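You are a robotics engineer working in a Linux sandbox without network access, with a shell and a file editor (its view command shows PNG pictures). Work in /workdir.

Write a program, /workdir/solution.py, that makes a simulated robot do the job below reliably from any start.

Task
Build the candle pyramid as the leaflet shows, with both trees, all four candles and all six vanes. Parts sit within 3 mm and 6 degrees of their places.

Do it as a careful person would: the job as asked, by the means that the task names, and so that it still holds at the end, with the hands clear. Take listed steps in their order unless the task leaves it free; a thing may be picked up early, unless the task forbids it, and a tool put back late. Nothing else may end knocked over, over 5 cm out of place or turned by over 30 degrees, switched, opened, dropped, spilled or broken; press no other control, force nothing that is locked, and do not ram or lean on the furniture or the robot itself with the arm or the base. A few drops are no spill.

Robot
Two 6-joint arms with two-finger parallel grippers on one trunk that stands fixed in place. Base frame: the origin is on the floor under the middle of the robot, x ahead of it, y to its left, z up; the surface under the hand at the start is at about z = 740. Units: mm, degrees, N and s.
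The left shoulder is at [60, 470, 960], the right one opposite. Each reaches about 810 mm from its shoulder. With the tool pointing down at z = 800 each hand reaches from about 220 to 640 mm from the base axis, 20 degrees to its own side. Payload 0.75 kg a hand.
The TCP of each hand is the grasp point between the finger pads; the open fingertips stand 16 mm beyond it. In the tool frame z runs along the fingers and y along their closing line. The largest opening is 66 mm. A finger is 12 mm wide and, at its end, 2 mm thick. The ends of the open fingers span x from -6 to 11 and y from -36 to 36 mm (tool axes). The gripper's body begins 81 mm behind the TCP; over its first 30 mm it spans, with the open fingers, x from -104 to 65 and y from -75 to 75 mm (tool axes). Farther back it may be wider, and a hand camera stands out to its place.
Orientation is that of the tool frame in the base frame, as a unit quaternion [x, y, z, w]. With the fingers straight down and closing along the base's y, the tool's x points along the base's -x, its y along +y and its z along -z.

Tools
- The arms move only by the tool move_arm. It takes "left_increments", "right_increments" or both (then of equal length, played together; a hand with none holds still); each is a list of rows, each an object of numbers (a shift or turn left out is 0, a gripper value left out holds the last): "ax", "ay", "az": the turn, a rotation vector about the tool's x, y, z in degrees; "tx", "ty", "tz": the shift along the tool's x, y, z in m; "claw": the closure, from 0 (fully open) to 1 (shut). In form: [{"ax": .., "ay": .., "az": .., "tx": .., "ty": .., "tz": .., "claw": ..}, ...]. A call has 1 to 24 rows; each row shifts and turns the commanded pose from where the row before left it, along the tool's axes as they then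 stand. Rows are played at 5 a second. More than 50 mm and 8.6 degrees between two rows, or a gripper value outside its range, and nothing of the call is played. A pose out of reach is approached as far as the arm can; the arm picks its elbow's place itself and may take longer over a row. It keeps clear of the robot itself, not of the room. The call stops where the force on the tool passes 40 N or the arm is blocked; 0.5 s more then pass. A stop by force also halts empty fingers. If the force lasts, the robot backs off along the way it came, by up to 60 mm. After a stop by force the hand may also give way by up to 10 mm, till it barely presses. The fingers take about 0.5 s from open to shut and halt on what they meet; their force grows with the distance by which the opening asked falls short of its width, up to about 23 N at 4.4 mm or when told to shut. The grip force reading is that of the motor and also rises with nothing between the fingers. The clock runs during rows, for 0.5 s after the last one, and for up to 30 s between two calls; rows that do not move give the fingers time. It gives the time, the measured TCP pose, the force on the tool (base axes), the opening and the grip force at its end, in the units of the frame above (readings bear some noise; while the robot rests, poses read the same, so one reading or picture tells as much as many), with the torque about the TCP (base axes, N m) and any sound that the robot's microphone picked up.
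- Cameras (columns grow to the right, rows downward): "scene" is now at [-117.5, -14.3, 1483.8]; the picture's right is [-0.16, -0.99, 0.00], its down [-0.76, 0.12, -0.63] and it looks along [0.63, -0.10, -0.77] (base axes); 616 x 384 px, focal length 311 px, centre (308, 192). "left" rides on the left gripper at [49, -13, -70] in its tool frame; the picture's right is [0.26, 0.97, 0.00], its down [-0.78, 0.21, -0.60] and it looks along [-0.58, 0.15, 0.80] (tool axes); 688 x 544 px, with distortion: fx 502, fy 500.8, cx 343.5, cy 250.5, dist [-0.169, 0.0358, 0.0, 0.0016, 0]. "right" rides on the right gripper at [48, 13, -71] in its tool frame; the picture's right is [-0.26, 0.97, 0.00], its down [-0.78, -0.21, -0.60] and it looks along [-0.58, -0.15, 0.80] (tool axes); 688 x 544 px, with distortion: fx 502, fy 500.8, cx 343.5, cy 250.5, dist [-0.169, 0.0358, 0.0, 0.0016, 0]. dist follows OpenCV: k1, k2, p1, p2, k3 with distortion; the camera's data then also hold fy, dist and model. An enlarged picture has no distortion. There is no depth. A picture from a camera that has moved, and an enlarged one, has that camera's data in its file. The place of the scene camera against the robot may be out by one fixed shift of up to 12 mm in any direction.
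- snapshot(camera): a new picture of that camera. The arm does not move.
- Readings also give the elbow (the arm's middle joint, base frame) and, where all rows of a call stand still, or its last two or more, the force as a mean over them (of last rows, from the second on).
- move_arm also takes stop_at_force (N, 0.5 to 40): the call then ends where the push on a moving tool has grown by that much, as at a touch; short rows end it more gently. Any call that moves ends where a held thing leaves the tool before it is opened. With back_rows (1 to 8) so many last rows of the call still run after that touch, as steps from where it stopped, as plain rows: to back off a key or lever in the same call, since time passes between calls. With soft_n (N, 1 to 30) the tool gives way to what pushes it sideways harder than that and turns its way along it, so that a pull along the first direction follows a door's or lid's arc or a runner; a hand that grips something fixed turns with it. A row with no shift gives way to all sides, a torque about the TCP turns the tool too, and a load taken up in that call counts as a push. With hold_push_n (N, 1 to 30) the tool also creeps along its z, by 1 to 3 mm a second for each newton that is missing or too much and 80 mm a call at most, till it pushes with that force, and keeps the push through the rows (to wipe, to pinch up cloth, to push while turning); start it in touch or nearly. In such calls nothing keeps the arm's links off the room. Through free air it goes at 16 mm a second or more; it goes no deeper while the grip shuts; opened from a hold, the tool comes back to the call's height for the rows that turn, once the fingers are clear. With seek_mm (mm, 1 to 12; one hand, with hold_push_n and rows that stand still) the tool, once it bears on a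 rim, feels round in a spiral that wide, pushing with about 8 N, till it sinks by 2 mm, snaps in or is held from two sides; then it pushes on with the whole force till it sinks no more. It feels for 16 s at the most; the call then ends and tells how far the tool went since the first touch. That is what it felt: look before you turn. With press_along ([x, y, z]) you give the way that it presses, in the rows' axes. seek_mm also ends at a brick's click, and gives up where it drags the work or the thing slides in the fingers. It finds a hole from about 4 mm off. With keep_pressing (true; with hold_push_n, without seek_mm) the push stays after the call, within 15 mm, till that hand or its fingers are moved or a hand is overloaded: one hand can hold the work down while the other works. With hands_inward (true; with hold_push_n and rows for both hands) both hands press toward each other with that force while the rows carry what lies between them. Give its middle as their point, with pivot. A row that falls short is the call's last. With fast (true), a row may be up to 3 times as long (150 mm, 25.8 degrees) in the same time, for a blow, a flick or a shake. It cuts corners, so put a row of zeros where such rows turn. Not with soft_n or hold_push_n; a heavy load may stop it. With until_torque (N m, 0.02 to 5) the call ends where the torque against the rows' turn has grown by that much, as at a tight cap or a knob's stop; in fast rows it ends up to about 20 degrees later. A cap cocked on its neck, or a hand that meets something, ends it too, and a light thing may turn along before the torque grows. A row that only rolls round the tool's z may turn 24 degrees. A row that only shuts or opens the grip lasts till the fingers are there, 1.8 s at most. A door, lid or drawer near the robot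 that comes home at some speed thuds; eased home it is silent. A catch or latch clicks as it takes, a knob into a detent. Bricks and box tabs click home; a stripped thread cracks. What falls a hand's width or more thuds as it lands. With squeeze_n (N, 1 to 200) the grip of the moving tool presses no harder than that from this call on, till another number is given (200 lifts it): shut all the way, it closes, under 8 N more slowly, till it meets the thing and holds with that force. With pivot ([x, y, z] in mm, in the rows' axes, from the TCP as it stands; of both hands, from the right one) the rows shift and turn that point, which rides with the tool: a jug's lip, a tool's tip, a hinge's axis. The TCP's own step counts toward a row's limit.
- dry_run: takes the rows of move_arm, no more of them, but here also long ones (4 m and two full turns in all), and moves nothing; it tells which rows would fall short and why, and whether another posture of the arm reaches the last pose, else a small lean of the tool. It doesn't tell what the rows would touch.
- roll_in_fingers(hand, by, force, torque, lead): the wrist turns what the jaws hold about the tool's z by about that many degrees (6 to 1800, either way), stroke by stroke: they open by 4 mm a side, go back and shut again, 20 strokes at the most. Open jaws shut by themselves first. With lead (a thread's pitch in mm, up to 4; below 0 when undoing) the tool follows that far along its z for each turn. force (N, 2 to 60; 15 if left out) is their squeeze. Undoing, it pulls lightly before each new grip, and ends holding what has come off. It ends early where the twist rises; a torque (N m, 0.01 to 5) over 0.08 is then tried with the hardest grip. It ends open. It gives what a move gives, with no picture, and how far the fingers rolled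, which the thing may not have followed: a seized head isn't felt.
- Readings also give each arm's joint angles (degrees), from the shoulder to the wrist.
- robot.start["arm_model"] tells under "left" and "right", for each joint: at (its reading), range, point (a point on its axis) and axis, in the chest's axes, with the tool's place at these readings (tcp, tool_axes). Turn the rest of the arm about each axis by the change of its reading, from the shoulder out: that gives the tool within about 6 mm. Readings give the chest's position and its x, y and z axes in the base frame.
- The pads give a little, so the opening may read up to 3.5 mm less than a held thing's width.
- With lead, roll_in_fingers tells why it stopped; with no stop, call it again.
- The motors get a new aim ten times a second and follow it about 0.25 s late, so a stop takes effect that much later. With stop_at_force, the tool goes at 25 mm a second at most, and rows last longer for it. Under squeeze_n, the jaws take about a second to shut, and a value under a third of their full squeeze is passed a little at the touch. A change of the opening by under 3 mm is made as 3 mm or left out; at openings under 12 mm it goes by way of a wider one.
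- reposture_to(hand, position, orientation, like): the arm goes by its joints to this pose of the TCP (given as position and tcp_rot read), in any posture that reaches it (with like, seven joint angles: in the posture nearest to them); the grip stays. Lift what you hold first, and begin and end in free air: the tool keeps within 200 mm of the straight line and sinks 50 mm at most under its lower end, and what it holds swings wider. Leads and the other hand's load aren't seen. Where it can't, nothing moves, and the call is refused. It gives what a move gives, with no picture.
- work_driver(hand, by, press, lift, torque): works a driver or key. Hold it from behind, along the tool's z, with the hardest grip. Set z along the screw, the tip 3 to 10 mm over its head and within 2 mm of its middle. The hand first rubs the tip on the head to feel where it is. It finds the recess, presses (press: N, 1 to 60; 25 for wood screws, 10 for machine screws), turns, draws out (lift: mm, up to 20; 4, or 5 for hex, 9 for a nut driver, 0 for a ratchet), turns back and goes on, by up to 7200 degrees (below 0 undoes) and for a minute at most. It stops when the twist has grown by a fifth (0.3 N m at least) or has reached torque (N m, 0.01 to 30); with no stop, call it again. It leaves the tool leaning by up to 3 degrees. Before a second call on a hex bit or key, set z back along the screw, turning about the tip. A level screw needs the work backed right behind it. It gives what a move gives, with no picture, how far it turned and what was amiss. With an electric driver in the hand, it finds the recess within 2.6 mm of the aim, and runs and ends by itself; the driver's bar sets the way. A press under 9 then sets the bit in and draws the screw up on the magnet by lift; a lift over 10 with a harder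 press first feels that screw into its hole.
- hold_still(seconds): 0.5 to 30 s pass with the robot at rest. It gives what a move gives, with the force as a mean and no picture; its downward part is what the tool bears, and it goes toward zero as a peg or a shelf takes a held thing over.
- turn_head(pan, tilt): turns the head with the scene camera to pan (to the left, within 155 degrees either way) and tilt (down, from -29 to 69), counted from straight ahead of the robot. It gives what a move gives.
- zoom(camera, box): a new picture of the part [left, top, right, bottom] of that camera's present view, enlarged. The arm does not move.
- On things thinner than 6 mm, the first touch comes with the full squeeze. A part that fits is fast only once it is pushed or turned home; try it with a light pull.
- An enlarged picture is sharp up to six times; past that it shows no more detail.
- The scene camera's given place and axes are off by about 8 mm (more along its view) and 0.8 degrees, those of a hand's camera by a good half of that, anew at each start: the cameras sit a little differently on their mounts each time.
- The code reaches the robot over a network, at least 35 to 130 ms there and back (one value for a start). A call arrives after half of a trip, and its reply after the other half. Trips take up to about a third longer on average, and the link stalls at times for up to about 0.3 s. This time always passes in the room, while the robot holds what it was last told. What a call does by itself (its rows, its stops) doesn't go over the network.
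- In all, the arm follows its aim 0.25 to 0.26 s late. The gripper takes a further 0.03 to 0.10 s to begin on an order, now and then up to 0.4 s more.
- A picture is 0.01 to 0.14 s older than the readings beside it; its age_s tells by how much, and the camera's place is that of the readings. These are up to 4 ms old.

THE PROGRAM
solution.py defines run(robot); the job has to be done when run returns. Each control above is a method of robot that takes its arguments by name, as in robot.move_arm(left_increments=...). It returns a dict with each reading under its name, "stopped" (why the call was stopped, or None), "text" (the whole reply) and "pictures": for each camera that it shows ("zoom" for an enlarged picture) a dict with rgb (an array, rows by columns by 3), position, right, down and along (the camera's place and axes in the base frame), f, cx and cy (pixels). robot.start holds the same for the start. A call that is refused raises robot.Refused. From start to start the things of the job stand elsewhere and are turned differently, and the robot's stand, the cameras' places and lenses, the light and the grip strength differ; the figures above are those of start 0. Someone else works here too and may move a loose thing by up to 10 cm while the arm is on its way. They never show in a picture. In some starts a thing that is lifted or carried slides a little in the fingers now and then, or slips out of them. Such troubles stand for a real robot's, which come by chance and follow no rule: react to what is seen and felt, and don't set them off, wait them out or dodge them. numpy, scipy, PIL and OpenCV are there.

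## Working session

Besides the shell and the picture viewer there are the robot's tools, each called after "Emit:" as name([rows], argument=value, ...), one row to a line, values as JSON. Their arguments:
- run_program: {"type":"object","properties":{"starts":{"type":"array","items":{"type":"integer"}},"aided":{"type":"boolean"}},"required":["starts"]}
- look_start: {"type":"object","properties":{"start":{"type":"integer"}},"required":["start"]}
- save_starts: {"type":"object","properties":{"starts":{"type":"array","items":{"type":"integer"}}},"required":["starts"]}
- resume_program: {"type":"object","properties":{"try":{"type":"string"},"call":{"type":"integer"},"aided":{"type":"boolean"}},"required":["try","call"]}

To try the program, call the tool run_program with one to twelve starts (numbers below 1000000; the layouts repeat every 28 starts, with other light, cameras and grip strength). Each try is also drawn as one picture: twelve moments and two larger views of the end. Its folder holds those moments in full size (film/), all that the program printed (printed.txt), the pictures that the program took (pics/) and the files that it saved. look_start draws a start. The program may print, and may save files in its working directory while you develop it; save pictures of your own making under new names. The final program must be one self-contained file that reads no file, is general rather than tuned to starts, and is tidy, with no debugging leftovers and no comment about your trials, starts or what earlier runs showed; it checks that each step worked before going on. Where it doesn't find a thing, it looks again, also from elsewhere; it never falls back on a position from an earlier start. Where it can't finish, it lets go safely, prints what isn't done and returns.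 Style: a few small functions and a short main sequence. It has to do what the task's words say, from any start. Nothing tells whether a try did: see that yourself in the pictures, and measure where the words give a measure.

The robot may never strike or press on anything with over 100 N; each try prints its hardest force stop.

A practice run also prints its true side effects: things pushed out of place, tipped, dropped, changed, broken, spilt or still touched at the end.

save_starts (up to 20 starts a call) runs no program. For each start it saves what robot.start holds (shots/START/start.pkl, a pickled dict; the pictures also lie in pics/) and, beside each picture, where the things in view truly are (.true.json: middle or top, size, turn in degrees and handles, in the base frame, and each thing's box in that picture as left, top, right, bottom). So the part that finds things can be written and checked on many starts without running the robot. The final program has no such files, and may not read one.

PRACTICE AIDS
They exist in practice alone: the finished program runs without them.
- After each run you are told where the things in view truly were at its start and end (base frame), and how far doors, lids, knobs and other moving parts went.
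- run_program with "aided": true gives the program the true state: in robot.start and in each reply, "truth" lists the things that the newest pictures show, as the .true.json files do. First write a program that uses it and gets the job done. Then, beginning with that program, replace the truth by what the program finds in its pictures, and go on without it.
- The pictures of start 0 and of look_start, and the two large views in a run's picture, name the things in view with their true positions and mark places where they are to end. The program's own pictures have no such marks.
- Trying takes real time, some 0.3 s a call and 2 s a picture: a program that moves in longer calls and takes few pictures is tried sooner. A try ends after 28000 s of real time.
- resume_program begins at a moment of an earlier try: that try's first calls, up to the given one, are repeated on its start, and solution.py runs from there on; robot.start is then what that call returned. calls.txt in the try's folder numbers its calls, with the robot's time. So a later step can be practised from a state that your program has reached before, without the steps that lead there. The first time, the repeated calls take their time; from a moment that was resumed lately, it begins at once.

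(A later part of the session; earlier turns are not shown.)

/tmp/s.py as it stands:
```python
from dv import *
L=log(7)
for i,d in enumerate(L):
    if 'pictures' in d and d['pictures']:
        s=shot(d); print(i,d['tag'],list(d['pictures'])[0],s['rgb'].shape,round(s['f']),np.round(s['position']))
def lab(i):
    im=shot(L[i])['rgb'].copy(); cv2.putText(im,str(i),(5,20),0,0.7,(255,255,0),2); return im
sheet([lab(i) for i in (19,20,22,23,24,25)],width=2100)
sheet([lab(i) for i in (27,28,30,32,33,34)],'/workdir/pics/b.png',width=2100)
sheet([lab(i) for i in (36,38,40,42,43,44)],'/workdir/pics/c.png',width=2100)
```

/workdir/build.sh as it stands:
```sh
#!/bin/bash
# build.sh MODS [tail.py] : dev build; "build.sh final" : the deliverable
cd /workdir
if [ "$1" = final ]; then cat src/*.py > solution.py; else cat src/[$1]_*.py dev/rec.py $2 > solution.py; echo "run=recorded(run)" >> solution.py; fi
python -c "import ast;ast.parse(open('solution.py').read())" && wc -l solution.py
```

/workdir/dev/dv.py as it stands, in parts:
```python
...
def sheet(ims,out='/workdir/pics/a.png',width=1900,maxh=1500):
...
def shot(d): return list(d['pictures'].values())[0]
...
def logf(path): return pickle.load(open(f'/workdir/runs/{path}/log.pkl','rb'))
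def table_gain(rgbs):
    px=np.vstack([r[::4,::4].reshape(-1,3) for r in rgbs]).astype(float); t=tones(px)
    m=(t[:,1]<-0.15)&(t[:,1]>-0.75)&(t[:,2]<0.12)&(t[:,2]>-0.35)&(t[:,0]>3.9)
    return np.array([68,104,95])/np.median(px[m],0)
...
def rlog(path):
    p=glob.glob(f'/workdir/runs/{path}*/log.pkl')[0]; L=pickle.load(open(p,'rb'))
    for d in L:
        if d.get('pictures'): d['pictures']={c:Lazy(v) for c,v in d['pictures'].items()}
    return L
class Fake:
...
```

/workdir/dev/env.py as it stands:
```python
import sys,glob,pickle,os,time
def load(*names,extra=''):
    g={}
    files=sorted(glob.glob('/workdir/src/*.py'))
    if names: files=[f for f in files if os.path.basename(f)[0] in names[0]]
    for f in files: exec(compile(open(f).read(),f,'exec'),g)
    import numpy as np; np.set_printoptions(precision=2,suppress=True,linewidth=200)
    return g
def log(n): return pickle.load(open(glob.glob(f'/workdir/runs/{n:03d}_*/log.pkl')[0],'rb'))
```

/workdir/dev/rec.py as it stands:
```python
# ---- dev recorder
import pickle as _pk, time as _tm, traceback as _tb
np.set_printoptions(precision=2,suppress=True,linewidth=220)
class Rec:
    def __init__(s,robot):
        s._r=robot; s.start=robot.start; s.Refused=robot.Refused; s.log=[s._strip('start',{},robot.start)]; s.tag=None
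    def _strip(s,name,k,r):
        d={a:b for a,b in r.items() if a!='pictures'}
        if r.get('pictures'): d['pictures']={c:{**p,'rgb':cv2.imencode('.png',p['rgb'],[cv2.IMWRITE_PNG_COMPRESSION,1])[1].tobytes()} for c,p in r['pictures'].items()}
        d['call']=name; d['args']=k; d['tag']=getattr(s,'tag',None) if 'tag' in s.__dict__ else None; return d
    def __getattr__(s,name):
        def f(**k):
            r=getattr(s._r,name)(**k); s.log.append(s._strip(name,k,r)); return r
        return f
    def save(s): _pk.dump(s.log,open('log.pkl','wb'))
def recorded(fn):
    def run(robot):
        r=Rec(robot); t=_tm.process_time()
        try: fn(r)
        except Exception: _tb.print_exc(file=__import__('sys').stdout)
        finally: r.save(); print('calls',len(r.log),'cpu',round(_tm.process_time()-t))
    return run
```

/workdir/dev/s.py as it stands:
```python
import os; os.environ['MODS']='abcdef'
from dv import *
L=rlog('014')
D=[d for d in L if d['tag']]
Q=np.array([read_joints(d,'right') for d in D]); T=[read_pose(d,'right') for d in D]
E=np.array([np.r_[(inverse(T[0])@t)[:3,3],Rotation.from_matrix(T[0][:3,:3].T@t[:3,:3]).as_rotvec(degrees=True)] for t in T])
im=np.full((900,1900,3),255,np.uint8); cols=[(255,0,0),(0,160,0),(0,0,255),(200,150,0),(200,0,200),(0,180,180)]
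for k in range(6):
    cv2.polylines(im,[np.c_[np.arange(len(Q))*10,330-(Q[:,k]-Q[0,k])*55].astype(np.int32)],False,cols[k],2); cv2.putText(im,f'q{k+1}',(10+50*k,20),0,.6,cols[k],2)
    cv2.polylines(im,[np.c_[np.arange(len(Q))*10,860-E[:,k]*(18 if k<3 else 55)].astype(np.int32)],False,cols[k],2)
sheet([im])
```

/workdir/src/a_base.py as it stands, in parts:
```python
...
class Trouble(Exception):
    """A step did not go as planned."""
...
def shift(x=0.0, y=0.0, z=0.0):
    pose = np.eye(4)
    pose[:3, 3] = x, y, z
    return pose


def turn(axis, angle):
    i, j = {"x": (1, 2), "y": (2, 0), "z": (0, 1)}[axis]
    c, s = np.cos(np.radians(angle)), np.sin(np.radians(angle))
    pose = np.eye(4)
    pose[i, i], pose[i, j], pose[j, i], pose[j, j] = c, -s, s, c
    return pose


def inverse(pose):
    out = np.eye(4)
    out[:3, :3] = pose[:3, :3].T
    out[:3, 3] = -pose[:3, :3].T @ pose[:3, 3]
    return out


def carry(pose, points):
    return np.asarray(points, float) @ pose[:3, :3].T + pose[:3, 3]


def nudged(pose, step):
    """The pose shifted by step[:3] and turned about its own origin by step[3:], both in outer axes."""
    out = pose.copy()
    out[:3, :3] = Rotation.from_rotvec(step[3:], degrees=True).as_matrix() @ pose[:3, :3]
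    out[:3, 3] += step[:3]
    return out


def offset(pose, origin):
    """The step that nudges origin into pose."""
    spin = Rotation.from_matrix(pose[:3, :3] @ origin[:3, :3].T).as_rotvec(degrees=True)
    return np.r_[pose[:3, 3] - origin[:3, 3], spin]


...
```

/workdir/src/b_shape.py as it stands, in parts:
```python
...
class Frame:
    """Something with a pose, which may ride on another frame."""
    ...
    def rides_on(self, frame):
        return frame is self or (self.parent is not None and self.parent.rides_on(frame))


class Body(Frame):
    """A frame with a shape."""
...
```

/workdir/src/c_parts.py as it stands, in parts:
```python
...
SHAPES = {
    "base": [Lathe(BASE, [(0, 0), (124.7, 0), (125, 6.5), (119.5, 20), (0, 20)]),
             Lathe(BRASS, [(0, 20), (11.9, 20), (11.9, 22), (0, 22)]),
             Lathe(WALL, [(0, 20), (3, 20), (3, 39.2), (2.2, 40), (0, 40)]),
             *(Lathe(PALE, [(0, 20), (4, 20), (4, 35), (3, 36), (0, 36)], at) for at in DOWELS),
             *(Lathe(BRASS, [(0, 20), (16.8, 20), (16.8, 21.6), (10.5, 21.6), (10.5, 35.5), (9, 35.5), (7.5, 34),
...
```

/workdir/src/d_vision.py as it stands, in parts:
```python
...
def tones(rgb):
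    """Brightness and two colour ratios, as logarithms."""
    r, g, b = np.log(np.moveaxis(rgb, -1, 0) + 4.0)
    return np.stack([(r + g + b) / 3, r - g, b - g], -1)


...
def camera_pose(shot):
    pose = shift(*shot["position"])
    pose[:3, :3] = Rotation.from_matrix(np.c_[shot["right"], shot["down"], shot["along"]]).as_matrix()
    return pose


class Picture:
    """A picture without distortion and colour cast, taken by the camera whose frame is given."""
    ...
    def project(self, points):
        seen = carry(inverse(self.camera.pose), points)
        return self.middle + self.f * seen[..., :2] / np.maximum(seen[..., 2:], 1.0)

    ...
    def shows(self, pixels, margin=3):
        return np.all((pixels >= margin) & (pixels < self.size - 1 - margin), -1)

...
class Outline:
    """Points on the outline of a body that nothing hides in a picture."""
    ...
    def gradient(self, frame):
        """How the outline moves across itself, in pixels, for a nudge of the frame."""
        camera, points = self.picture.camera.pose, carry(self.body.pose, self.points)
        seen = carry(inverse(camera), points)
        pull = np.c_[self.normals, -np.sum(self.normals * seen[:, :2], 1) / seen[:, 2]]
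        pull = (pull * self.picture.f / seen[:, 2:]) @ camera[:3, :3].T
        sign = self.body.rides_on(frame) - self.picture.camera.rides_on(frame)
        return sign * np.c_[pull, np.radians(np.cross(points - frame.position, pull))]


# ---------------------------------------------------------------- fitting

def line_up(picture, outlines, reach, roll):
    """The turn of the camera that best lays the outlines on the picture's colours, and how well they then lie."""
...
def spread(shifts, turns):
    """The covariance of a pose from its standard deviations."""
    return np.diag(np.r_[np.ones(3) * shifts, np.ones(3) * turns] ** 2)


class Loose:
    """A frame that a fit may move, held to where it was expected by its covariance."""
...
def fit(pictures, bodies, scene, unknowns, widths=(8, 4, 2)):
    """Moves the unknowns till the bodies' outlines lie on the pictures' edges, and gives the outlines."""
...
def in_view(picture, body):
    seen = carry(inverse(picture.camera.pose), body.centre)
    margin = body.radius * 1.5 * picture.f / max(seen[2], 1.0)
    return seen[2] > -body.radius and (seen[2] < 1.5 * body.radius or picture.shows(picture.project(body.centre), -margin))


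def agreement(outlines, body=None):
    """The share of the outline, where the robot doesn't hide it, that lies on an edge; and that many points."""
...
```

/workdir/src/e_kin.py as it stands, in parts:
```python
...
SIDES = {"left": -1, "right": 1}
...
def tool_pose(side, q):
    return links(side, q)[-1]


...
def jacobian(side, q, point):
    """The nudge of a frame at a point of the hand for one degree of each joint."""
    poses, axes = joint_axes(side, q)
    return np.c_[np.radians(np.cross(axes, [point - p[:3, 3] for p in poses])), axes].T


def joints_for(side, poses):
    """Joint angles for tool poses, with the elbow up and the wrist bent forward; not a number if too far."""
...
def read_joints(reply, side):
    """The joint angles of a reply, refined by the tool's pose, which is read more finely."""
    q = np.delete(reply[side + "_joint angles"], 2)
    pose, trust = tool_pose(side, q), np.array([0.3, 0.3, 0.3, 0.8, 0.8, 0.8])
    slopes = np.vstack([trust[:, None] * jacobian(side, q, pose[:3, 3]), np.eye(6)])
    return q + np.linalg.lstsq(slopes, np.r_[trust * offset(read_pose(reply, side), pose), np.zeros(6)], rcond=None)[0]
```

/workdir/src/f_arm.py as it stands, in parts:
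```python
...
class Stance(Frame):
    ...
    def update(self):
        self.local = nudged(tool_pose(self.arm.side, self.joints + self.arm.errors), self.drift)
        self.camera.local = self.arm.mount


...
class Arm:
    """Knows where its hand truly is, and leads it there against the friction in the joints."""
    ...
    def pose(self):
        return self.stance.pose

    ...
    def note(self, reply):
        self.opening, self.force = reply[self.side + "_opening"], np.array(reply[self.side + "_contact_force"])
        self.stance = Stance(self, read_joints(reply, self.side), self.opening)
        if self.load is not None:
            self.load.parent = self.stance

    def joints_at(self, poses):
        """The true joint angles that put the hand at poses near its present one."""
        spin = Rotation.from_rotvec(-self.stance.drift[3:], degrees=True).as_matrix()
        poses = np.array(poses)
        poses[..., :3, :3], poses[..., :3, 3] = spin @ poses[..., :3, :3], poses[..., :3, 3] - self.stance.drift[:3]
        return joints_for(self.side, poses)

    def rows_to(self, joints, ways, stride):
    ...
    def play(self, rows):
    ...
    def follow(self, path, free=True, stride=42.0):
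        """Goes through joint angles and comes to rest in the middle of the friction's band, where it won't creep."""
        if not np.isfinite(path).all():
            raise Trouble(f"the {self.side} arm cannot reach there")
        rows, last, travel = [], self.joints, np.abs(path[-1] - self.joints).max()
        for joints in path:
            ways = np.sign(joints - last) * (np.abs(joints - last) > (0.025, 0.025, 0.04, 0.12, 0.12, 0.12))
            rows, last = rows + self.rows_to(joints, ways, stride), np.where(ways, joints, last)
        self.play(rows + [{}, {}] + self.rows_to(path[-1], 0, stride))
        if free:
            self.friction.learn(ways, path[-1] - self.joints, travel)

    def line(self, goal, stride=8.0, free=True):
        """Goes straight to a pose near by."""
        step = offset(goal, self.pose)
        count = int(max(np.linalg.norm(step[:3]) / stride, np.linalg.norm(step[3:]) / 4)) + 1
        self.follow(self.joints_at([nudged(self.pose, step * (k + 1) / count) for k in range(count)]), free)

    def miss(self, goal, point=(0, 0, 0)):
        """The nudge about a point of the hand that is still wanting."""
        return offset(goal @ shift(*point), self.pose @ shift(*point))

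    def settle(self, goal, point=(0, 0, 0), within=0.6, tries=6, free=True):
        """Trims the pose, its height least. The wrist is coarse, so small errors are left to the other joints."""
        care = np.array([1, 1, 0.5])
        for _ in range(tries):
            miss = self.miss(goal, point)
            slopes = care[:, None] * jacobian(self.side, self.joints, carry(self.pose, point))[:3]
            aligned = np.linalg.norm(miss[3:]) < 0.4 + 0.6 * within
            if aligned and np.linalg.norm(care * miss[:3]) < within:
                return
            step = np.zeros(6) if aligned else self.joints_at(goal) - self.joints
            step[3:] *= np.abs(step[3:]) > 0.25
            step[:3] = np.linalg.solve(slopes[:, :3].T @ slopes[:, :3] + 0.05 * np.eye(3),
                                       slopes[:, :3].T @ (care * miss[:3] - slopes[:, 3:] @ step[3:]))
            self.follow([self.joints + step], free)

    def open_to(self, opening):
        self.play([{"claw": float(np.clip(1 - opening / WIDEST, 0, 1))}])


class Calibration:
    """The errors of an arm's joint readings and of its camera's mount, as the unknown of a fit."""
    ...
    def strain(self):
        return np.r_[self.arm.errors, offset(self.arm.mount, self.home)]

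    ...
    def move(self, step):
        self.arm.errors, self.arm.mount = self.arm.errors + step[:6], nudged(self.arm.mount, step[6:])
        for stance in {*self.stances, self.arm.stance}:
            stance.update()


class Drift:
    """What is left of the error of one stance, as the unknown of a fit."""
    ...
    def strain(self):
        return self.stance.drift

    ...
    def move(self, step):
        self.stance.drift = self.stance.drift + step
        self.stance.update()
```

Emit:
run_program(starts=[0,7])

```text
start 0: the program ran to its end; ended at 295 s after 185 calls; force stops 0; side effects: none; picture: runs/015_start0/film.png
truly, at the start (base frame, mm): pyramid base middle [495.0, -122.0, 760.0], turned -89.0 degrees; slim candle middle [375.0, -328.0, 783.0], turned -93.0 degrees; slim candle middle [371.0, -394.0, 783.0], turned -93.0 degrees; slim candle middle [368.0, -460.0, 783.0], turned -93.0 degrees; slim candle middle [364.0, -526.0, 783.0], turned -93.0 degrees; turntable middle [520.0, -340.0, 771.0], turned 6.0 degrees; little fir tree middle [303.0, -178.0, 772.0], turned 135.0 degrees; little fir tree middle [293.0, -443.0, 772.0], turned -58.0 degrees; turned post middle [538.0, -462.0, 806.0], turned -93.0 degrees; turned post middle [536.0, -510.0, 806.0], turned -93.0 degrees; cross beam middle [669.0, -483.0, 759.0], turned 57.0 degrees; centre shaft middle [533.0, -558.0, 810.0], turned -93.0 degrees; fan hub middle [443.0, -556.0, 773.0], turned 35.0 degrees; fan vane middle [429.0, 410.0, 752.0], turned 110.0 degrees; fan vane middle [340.0, 248.0, 753.0], turned 1.0 degrees; fan vane middle [403.0, 95.0, 756.0], turned -151.0 degrees
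truly, at the end (base frame, mm): pyramid base middle [495.0, -122.0, 760.0], turned -89.0 degrees; slim candle middle [375.0, -328.0, 783.0], turned -93.0 degrees; slim candle middle [371.0, -394.0, 783.0], turned -93.0 degrees; slim candle middle [368.0, -460.0, 783.0], turned -93.0 degrees; slim candle middle [364.0, -526.0, 783.0], turned -93.0 degrees; turntable middle [520.0, -340.0, 771.0], turned 6.0 degrees; little fir tree middle [303.0, -178.0, 772.0], turned 135.0 degrees; little fir tree middle [293.0, -443.0, 772.0], turned -58.0 degrees; turned post middle [538.0, -462.0, 806.0], turned -93.0 degrees; turned post middle [536.0, -510.0, 806.0], turned -93.0 degrees; cross beam middle [669.0, -483.0, 759.0], turned 57.0 degrees; centre shaft middle [533.0, -558.0, 810.0], turned -93.0 degrees; fan hub middle [443.0, -556.0, 773.0], turned 35.0 degrees; fan vane middle [429.0, 410.0, 752.0], turned 110.0 degrees; fan vane middle [340.0, 248.0, 753.0], turned 1.0 degrees; fan vane middle [403.0, 95.0, 756.0], turned -151.0 degrees
left first,n,lat,rot,lat4,z4 rms [2.65 4.16 0.39 0.38 1.2  0.79 0.85 0.58 0.92 1.   0.68 0.57] max [4.98 8.   0.6  0.65 2.45 1.37 1.16 1.1  1.41 2.75 1.15 1.24] [-0.01 -0.92 -0.39 -0.2   0.09  0.15  0.14  0.69  0.33  0.17  0.21  0.09]
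right first,n,lat,rot,lat4,z4 rms [2.8  5.64 0.87 0.42 1.04 1.05 1.3  0.95 0.84 1.01 0.43 0.88] max [5.62 8.   1.89 0.71 1.75 2.01 1.92 1.73 1.6  1.87 1.02 1.33] [ 0.07 -1.38 -0.33 -0.08 -0.25  0.2   0.16  0.74  0.56  0.3   0.25  0.28]
calls 186 cpu 2

start 7: the program ran to its end; ended at 310 s after 186 calls; force stops 0; side effects: none; picture: runs/015_start7/film.png
truly, at the start (base frame, mm): pyramid base middle [477.0, 79.0, 760.0], turned -179.0 degrees; slim candle middle [348.0, -155.0, 783.0], turned -90.0 degrees; slim candle middle [348.0, -221.0, 783.0], turned -90.0 degrees; slim candle middle [348.0, -287.0, 783.0], turned -90.0 degrees; slim candle middle [348.0, -353.0, 783.0], turned -90.0 degrees; turntable middle [513.0, -187.0, 771.0], turned -90.0 degrees; little fir tree middle [420.0, -270.0, 780.0], turned -5.0 degrees; little fir tree middle [304.0, -277.0, 772.0], turned -10.0 degrees; turned post middle [518.0, -280.0, 806.0], turned -90.0 degrees; turned post middle [518.0, -328.0, 806.0], turned -90.0 degrees; cross beam middle [611.0, -354.0, 759.0], turned 67.0 degrees; centre shaft middle [518.0, -376.0, 810.0], turned -90.0 degrees; fan hub middle [525.0, -496.0, 765.0], turned -163.0 degrees; fan vane middle [301.0, 69.0, 752.0], turned -102.0 degrees; fan vane middle [389.0, 466.0, 752.0], turned 83.0 degrees; fan vane middle [560.0, 452.0, 768.0], turned 0.0 degrees
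truly, at the end (base frame, mm): pyramid base middle [477.0, 79.0, 760.0], turned -179.0 degrees; slim candle middle [348.0, -155.0, 783.0], turned -90.0 degrees; slim candle middle [348.0, -221.0, 783.0], turned -90.0 degrees; slim candle middle [348.0, -287.0, 783.0], turned -90.0 degrees; slim candle middle [348.0, -353.0, 783.0], turned -90.0 degrees; turntable middle [513.0, -187.0, 771.0], turned -90.0 degrees; little fir tree middle [420.0, -270.0, 780.0], turned -5.0 degrees; little fir tree middle [304.0, -277.0, 772.0], turned -10.0 degrees; turned post middle [518.0, -280.0, 806.0], turned -90.0 degrees; turned post middle [518.0, -328.0, 806.0], turned -90.0 degrees; cross beam middle [611.0, -354.0, 759.0], turned 67.0 degrees; centre shaft middle [518.0, -376.0, 810.0], turned -90.0 degrees; fan hub middle [525.0, -496.0, 765.0], turned -163.0 degrees; fan vane middle [301.0, 69.0, 752.0], turned -102.0 degrees; fan vane middle [630.0, 555.0, 752.0], turned -50.0 degrees; fan vane middle [389.0, 466.0, 752.0], turned 83.0 degrees
left first,n,lat,rot,lat4,z4 rms [2.54 4.84 0.71 0.44 0.92 0.96 1.19 1.01 0.97 0.61 0.77 0.9 ] max [4.12 8.   1.68 0.71 1.54 1.73 1.83 1.84 1.92 1.24 1.9  1.91] [-0.   -1.09 -0.13  0.   -0.05  0.02  0.15  0.72  0.48  0.22  0.25  0.2 ]
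right first,n,lat,rot,lat4,z4 rms [3.61 4.69 0.39 0.39 1.04 1.08 1.04 0.9  1.44 1.66 0.83 0.4 ] max [7.4  8.   0.76 0.67 1.73 1.82 1.73 1.39 2.91 3.05 1.51 0.71] [-0.11 -1.53 -0.02  0.13 -0.19 -0.25  0.12  0.68  0.44  0.28  0.22  0.22]
calls 187 cpu 3
```

```bash
cd /workdir && cat > dev/t_arm.py <<'E'
def aim(az,tilt,roll=0): return turn('z',az)@turn('y',180-tilt)@turn('z',roll)
def slide(a,d,still=2):
    C=tool_pose(a.side,a.command); t=C[:3,:3].T@d/1000; a.command=joints_for(a.side,shift(*d)@C)
    a.play([dict(zip(('tx','ty','tz'),t.tolist()))]+[{}]*still)
def run(robot):
    arms={s:Arm(robot,s) for s in SIDES}; rng=np.random.default_rng(1); arms['left'].other=arms['right']; arms['right'].other=arms['left']
    for s,a in arms.items(): a.follow([a.joints_at(shift(280,-SIDES[s]*540,1100)@aim(0,0))])
    s='right'; a=arms[s]; sg=1
    for gain in (0.7,1.0):
      S=[]
      for k in range(8):
        T=shift(rng.uniform(380,520),-sg*rng.uniform(60,400),rng.uniform(930,1000))@aim(sg*rng.uniform(10,70),rng.uniform(10,45),rng.uniform(-40,40))
        a.follow([a.joints_at(T)]); a.settle(T,(0,0,30),1.2,3); E=[]
        slide(a,np.array([0,0,-9.]))
        for i in range(9):
            m=a.miss(T,(0,0,30)); E.append(m); slide(a,np.r_[gain*m[:2],-2.5])
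        E=np.array(E); S.append(np.r_[np.hypot(E[:,0],E[:,1]),np.linalg.norm(E[-1,3:]),np.diff(E[-5:,2]).std()])
      S=np.array(S); print(gain,'rms',np.sqrt((S**2).mean(0)),'max',S.max(0))
    T=shift(395,-190,930)@aim(35,12); a.follow([a.joints_at(T)]); robot.hold_still(seconds=20)
    for st,n in ((.1,30),(-.1,30),(.1,30),(-.3,10),(.3,10)):
        robot.tag='az'
        for k in range(n): a.play([{'az':st},{},{}])
E
./build.sh a-f dev/t_arm.py; sed -i "s/rlog('014')/rlog('016')/; s/np.arange(len(Q))\*10/np.arange(len(Q))*17/g; s/np.full((900,1900,3)/np.full((420,1900,3)/;s/\*55\].astype/*90].astype/" dev/s.py
```

```text
795 solution.py
```

Emit:
run_program(starts=[0])

```text
start 0: the program ran to its end; ended at 413 s after 312 calls; force stops 0; side effects: none; picture: runs/016_start0/film.png
truly, at the start (base frame, mm): pyramid base middle [495.0, -122.0, 760.0], turned -89.0 degrees; slim candle middle [375.0, -328.0, 783.0], turned -93.0 degrees; slim candle middle [371.0, -394.0, 783.0], turned -93.0 degrees; slim candle middle [368.0, -460.0, 783.0], turned -93.0 degrees; slim candle middle [364.0, -526.0, 783.0], turned -93.0 degrees; turntable middle [520.0, -340.0, 771.0], turned 6.0 degrees; little fir tree middle [303.0, -178.0, 772.0], turned 135.0 degrees; little fir tree middle [293.0, -443.0, 772.0], turned -58.0 degrees; turned post middle [538.0, -462.0, 806.0], turned -93.0 degrees; turned post middle [536.0, -510.0, 806.0], turned -93.0 degrees; cross beam middle [669.0, -483.0, 759.0], turned 57.0 degrees; centre shaft middle [533.0, -558.0, 810.0], turned -93.0 degrees; fan hub middle [443.0, -556.0, 773.0], turned 35.0 degrees; fan vane middle [429.0, 410.0, 752.0], turned 110.0 degrees; fan vane middle [340.0, 248.0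, 753.0], turned 1.0 degrees; fan vane middle [403.0, 95.0, 756.0], turned -151.0 degrees
truly, at the end (base frame, mm): pyramid base middle [495.0, -122.0, 760.0], turned -89.0 degrees; slim candle middle [375.0, -328.0, 783.0], turned -93.0 degrees; slim candle middle [371.0, -394.0, 783.0], turned -93.0 degrees; slim candle middle [368.0, -460.0, 783.0], turned -93.0 degrees; slim candle middle [364.0, -526.0, 783.0], turned -93.0 degrees; turntable middle [520.0, -340.0, 771.0], turned 6.0 degrees; little fir tree middle [303.0, -178.0, 772.0], turned 135.0 degrees; little fir tree middle [293.0, -443.0, 772.0], turned -58.0 degrees; turned post middle [538.0, -462.0, 806.0], turned -93.0 degrees; turned post middle [536.0, -510.0, 806.0], turned -93.0 degrees; cross beam middle [669.0, -483.0, 759.0], turned 57.0 degrees; centre shaft middle [533.0, -558.0, 810.0], turned -93.0 degrees; fan hub middle [443.0, -556.0, 773.0], turned 35.0 degrees; fan vane middle [429.0, 410.0, 752.0], turned 110.0 degrees; fan vane middle [340.0, 248.0, 753.0], turned 1.0 degrees; fan vane middle [403.0, 95.0, 756.0], turned -151.0 degrees
0.7 rms [2.35 1.12 0.68 0.75 0.69 0.71 0.51 0.62 0.74 1.   0.59] max [2.94 1.85 1.17 1.36 1.62 1.03 0.79 0.94 1.34 1.37 0.83]
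1.0 rms [1.74 0.58 0.64 0.56 0.58 0.6  0.72 0.59 0.69 0.91 0.52] max [2.79 0.98 1.02 0.83 0.88 0.89 1.42 0.95 1.31 1.18 0.79]
calls 313 cpu 2
```

```bash
cd /workdir/dev && python s.py
```

```text
(no output)
```

View /workdir/pics/a.png

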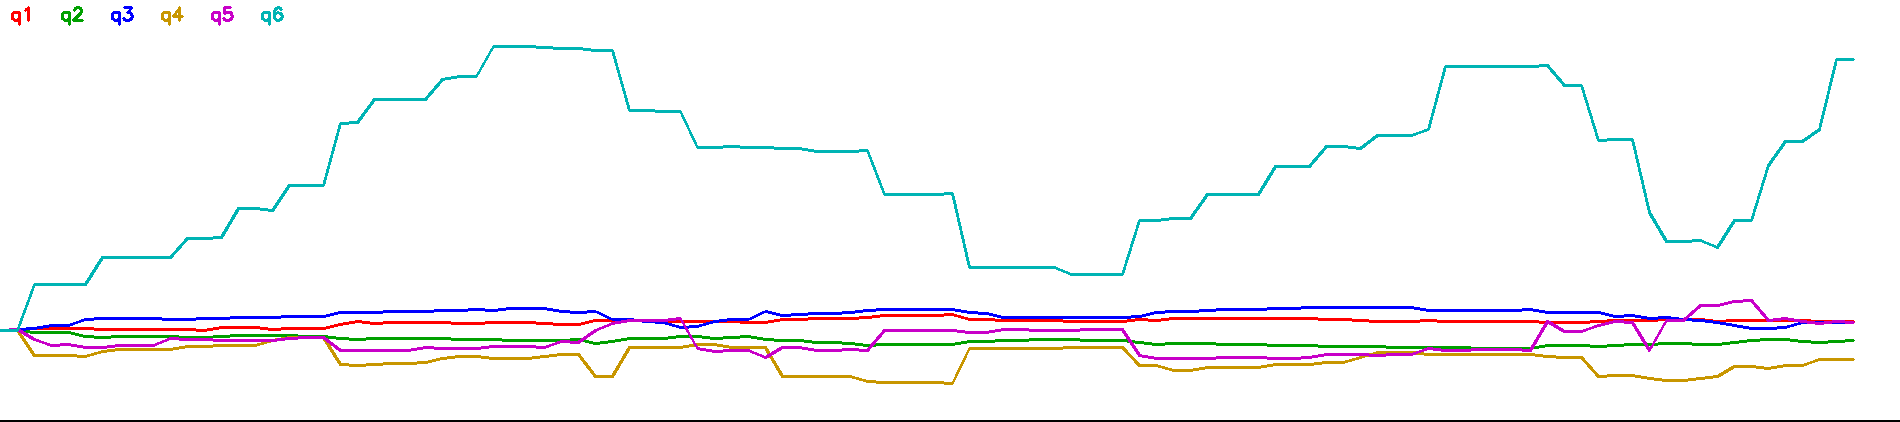

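```bash
cd /workdir && python - <<'E'
p='/workdir/src/f_arm.py'; s=open(p).read()
s=s.replace('''        """Goes through joint angles and comes to rest in the middle of the friction's band, where it won't creep."""''','''        """Goes through joint angles. In free air it learns how the joints trail."""''')
s=s.replace("self.play(rows + [{}, {}] + self.rows_to(path[-1], 0, stride))","self.play(rows + [{}, {}])")
a=s.index('    def settle('); b=s.index('    def open_to')
s=s[:a]+'''    def slide(self, step):
        """Shifts the command without turning it, which is the finest move that the arm can make."""
        command = tool_pose(self.side, self.command)
        joints = joints_for(self.side, shift(*step) @ command)
        if not np.isfinite(joints).all():
            raise Trouble(f"the {self.side} arm cannot reach there")
        self.command = joints
        self.play([dict(zip(("tx", "ty", "tz"), (step @ command[:3, :3] / 1000).tolist())), {}, {}])

'''+s[b:]
open(p,'w').write(s)
p='/workdir/src/d_vision.py'; s=open(p).read()
s=s.replace('''        camera, points = self.picture.camera.pose, carry(self.body.pose, self.points)
''','''        sign = self.body.rides_on(frame) - self.picture.camera.rides_on(frame)
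        if not sign:
            return np.zeros((len(self.points), 6))
        camera, points = self.picture.camera.pose, carry(self.body.pose, self.points)
''').replace('''        sign = self.body.rides_on(frame) - self.picture.camera.rides_on(frame)
        return sign''','''        return sign''')
open(p,'w').write(s)
E
cat > dev/cal4.py <<'E'
import os; os.environ['MODS']='abcdef'
from dv import *
L=logf('008_start0'); R=Fake(rlog('010')); arms={s:Arm(R,s) for s in SIDES}
B=Body('base',SHAPES['base'],shift(495,-122,740)@turn('z',-89))
T=[shot(d) for d in L if d['tag']=='tile']; g=table_gain([t['rgb'] for t in T]); head=Frame(np.eye(4)); full=shot([d for d in L if d['tag']=='full'][0]); head.pose=H0=camera_pose(full)
sp=[Picture(t,Frame(inverse(H0)@camera_pose(t),head),g) for t in T]
res={}
for s,a in arms.items():
    D=[d for d in L if d['tag']=='cal' and d['side']==s]; gs=table_gain([shot(d)['rgb'] for d in D]); C=Calibration(a); pics=[]; dr=[]
    for k,d in enumerate(D):
        t=time.time(); a.note(d); a.stance.drift=np.zeros(6); a.stance.update(); st=a.stance; p=Picture(shot(d),st.camera,gs)
        home=st.camera.pose; step,sc=line_up(p,[Outline(p,B,[B])],60 if k<3 else 20,5 if k<3 else 1); st.camera.pose=nudged(home,step)
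        o=fit([p],[B],[B],[Loose(st.camera,spread(20,3))],(12,8,4,2)); ag=agreement(o); e=offset(st.camera.pose,home)
        if ag[0]>0.4:
            C.stances.append(st); pics.append(p); st.seen=st.camera.pose
            # algebraic update
            for it in range(3):
                N=np.linalg.inv(C.covariance); b=-N@C.strain(); W=np.linalg.inv(spread(1,.15))
                for x in C.stances:
                    x.update(); ax=x.pose[:3,:3]; J=np.c_[jacobian(s,x.joints+a.errors,x.camera.position),block_diag(ax,ax)]; N=N+J.T@W@J; b=b+J.T@W@offset(x.seen,x.camera.pose)
                C.move(np.linalg.solve(N,b))
        if k<6: print(s,k,e,round(ag[0],2),round(time.time()-t,2))
    dr=[Drift(x,spread(.4,.08)) for x in C.stances]; t=time.time(); o=fit(pics,[B],[B],[C]+dr,(4,2,2))
    print(s,len(pics),a.errors,C.strain()[6:],C.doubt,np.std([x.drift for x in C.stances],0),agreement(o),gs,time.time()-t)
    res[s]=(a.errors,a.mount,gs)
hl=Loose(head,spread(10,1)); ps=[p for p in sp if in_view(p,B)]; o=fit(ps,[B],[B],[hl],(20,12,8,4,2)); print(hl.strain(),hl.doubt,agreement(o),g)
res['head']=inverse(H0)@head.pose; res['g']=g; pickle.dump(res,open('cal4.pkl','wb'))
E
cd dev && python cal4.py
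```

```text
left 0 [ 0.12 -5.35  5.88  2.23 -3.02 -0.67] 0.76 0.25
left 1 [ 0.09 -0.18  0.25  0.06  0.04  0.06] 0.81 0.23
left 2 [-5.24 -1.88 -3.92  1.2   0.45  0.16] 0.77 0.22
left 3 [ 0.18 -0.11 -0.44  0.04 -0.05 -0.09] 0.82 0.31
left 4 [ 0.43  3.75  1.28  0.47 -0.6   1.24] 0.45 0.28
left 5 [-0.88  0.57  1.46 -0.07 -0.36  0.28] 0.52 0.34
left 32 [ 1.22  0.54 -0.55 -3.7   0.33 -0.01] [-1.71  3.61 -5.74  0.07 -0.34 -0.05] [0.02 0.08 0.09 0.03 0.04 0.49 0.26 0.48 0.38 0.04 0.05 0.49] [0.11 0.12 0.06 0.02 0.02 0.02] (np.float64(0.689568496020109), np.int64(4938)) [0.84 0.91 0.89] 2.2230639457702637
right 0 [ 5.   -3.08  5.07  1.16  2.07  0.57] 0.83 0.21
right 1 [ 1.64 -0.54  1.26  0.11  0.26  0.05] 0.7 0.2
right 2 [-1.47 -4.63 -0.93 -0.05  1.11 -0.39] 0.52 0.2
right 3 [ 0.03 -1.06 -0.2   0.08  0.13  0.01] 0.52 0.25
right 4 [ 0.94  2.37  1.19 -0.34  0.84 -0.09] 0.68 0.25
right 5 [ 0.    0.9   0.67 -0.05  0.23  0.02] 0.67 0.25
right 30 [-1.52 -0.28  0.18  3.29  0.91 -1.29] [-2.12  2.75 -1.89 -0.07 -0.71 -0.11] [0.02 0.08 0.07 0.03 0.04 0.49 0.31 0.49 0.42 0.05 0.05 0.49] [0.11 0.1  0.07 0.02 0.02 0.01] (np.float64(0.6517696460707858), np.int64(4346)) [0.92 1.06 1.07] 2.0674314498901367
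[ -2.99  -7.42 -12.69  -0.    -0.06   0.34] [1.58 2.78 2.23 0.16 0.15 0.11] (np.float64(0.8202247191011236), np.int64(219)) [0.91 0.97 0.97]
```

```bash
cd /workdir/dev && cat > hull.py <<'E'
import os; os.environ['MODS']='abcdef'
from dv import *
L=rlog('010'); res=pickle.load(open('cal4.pkl','rb')); err=res['right'][0]
V=[]
for d in L:
    if 'right_position' in d: last=d
    if d['call']=='zoom':
        sh=shot(d); p=Picture(sh,Frame(camera_pose(sh)@res['head']),res['g']); V.append((d['tag'],p,tool_pose('right',read_joints(last,'right')+err),last['right_opening']))
if __name__=='__main__':
    ims=[]
    for tag,p,T,op in [V[i] for i in (16,17,24,25,8,9,42,43,46)]:
        im=np.clip((p.rgb/255)**0.6*255,0,255).astype(np.uint8).copy()
        for X,c in (([0,0,0],(255,0,0)),([0,op/2,16],(0,255,0)),([0,-op/2,16],(0,255,0)),([0,0,-81],(255,255,0)),([0,0,-200],(255,255,0)),([49,13,-70],(0,255,255))):
            u=p.project(carry(T,X)); cv2.circle(im,tuple(int(x) for x in u),2,c,-1)
        ims.append(im)
    sheet(ims)
E
python hull.py
```

```text
(no output)
```

View /workdir/pics/a.png

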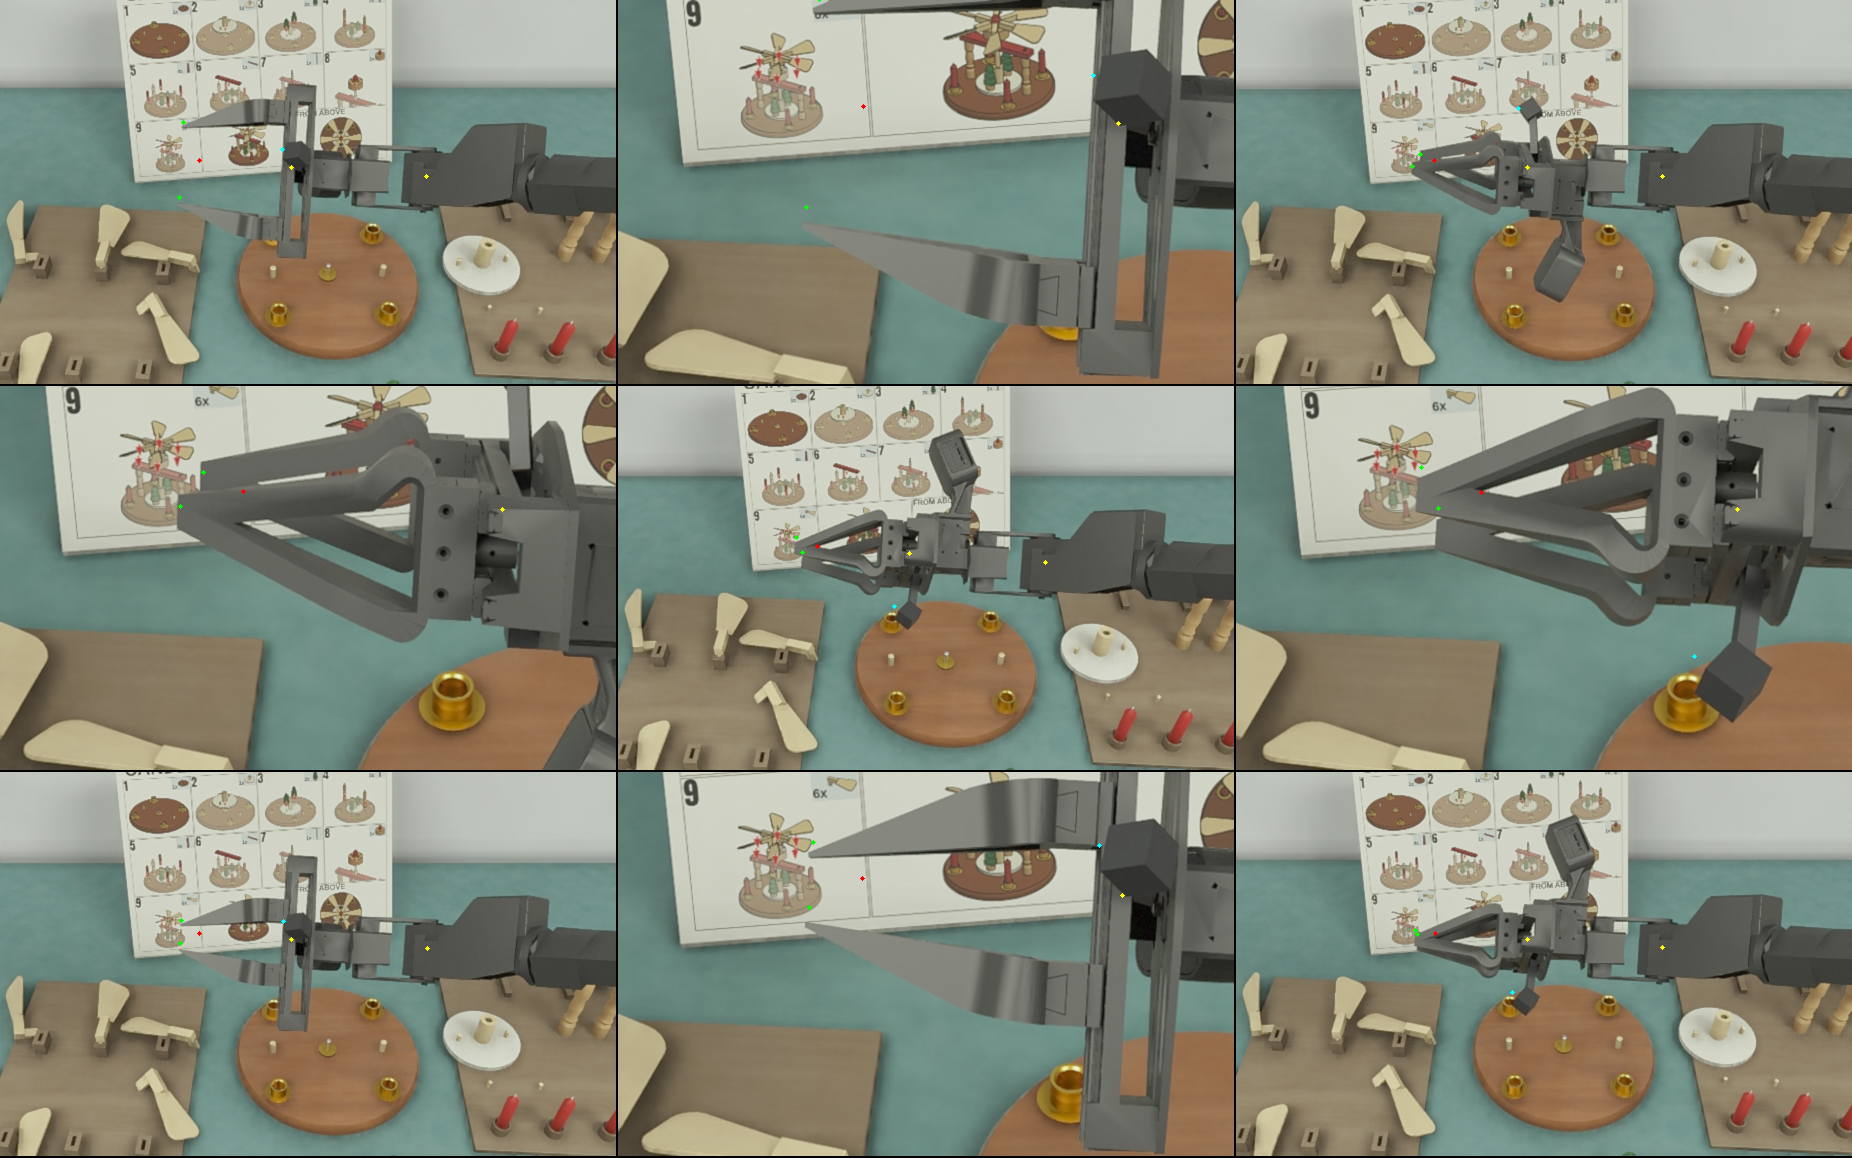

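```bash
cd /workdir/dev && cat > hull2.py <<'E'
from hull import *
from scipy.optimize import minimize
def mask(p):
    t=tones(p.rgb); return ((np.abs(t[...,1])<0.13)&(np.abs(t[...,2]+0.05)<0.16)&(p.rgb.mean(-1)<85)).astype(np.uint8)
W=[(p,T,cv2.morphologyEx(mask(p),cv2.MORPH_CLOSE,np.ones((3,3))),op) for tag,p,T,op in V if tag=='hull66']
def votes(X,step,W=W):
    n=np.zeros(len(X),np.int16)
    for p,T,m,op in W:
        home=p.camera.pose; p.camera.pose=nudged(home,np.r_[step[:3],0,0,0]); u=np.rint(p.project(carry(T@shift(*step[3:]),X))).astype(int); p.camera.pose=home
        ok=p.shows(u,1); n[ok]+=m[u[ok,1],u[ok,0]]==0
    return n
g=lambda *r:np.stack(np.meshgrid(*r,indexing='ij'),-1)
X=g(np.arange(-30,31,2.),np.r_[-60:-28:2.,30:61:2.],np.arange(-70,20,3.)).reshape(-1,3)
f=lambda s:-np.sum(0.4**votes(X,np.r_[s,0,0,0]))
r=minimize(f,np.zeros(3),method='Nelder-Mead',options=dict(initial_simplex=np.r_[np.zeros((1,3)),4*np.eye(3)],maxfev=70)); print(r.x,r.fun,f(np.zeros(3)))
ax=np.arange(-115,76,1.5),np.arange(-81,82,1.5),np.arange(-300,25,1.5); G=g(*ax); occ=(votes(G.reshape(-1,3),np.r_[r.x,0,0,0])<=1).reshape(G.shape[:3])
pickle.dump((ax,occ,r.x),open('hull.pkl','wb'))
E
python hull2.py; cat > hull3.py <<'E'
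from dv import *
ax,occ,_=pickle.load(open('hull.pkl','rb')); S=4
def panel(a,b,m,name):
    im=cv2.resize((255-np.minimum(m,12)*8-(m>0)*60).astype(np.uint8),None,fx=S,fy=S,interpolation=0); im=np.dstack([im]*3).copy()
    for k,(v,hor) in enumerate(((ax[a],1),(ax[b],0))):
        for t in range(-300,100,20):
            if v[0]<=t<=v[-1]:
                c=int(((t-v[0])/1.5+.5)*S); cv2.line(im,*(((0,c),(2000,c)) if hor else ((c,0),(c,2000))),(255,120,120) if t else (0,0,255),1); cv2.putText(im,str(t),(2,c-2) if hor else (c+2,12),0,.4,(0,0,0))
    cv2.putText(im,name,(40,35),0,.7,(0,120,0),2); return im
z=ax[2]
sheet([panel(0,2,occ.sum(1),'x-z'),panel(1,2,occ.sum(0),'y-z'),panel(0,1,occ[:,:,(z<-72)&(z>-100)].sum(2),'x-y z-100..-72'),panel(0,1,occ[:,:,(z<-100)&(z>-150)].sum(2),'x-y z-150..-100'),panel(0,1,occ[:,:,(z>-62)].sum(2),'x-y fingers')])
E
python hull3.py
```

```text
[-58.73  18.27  58.43] -6603.7207468718325 -1917.241444568304
```

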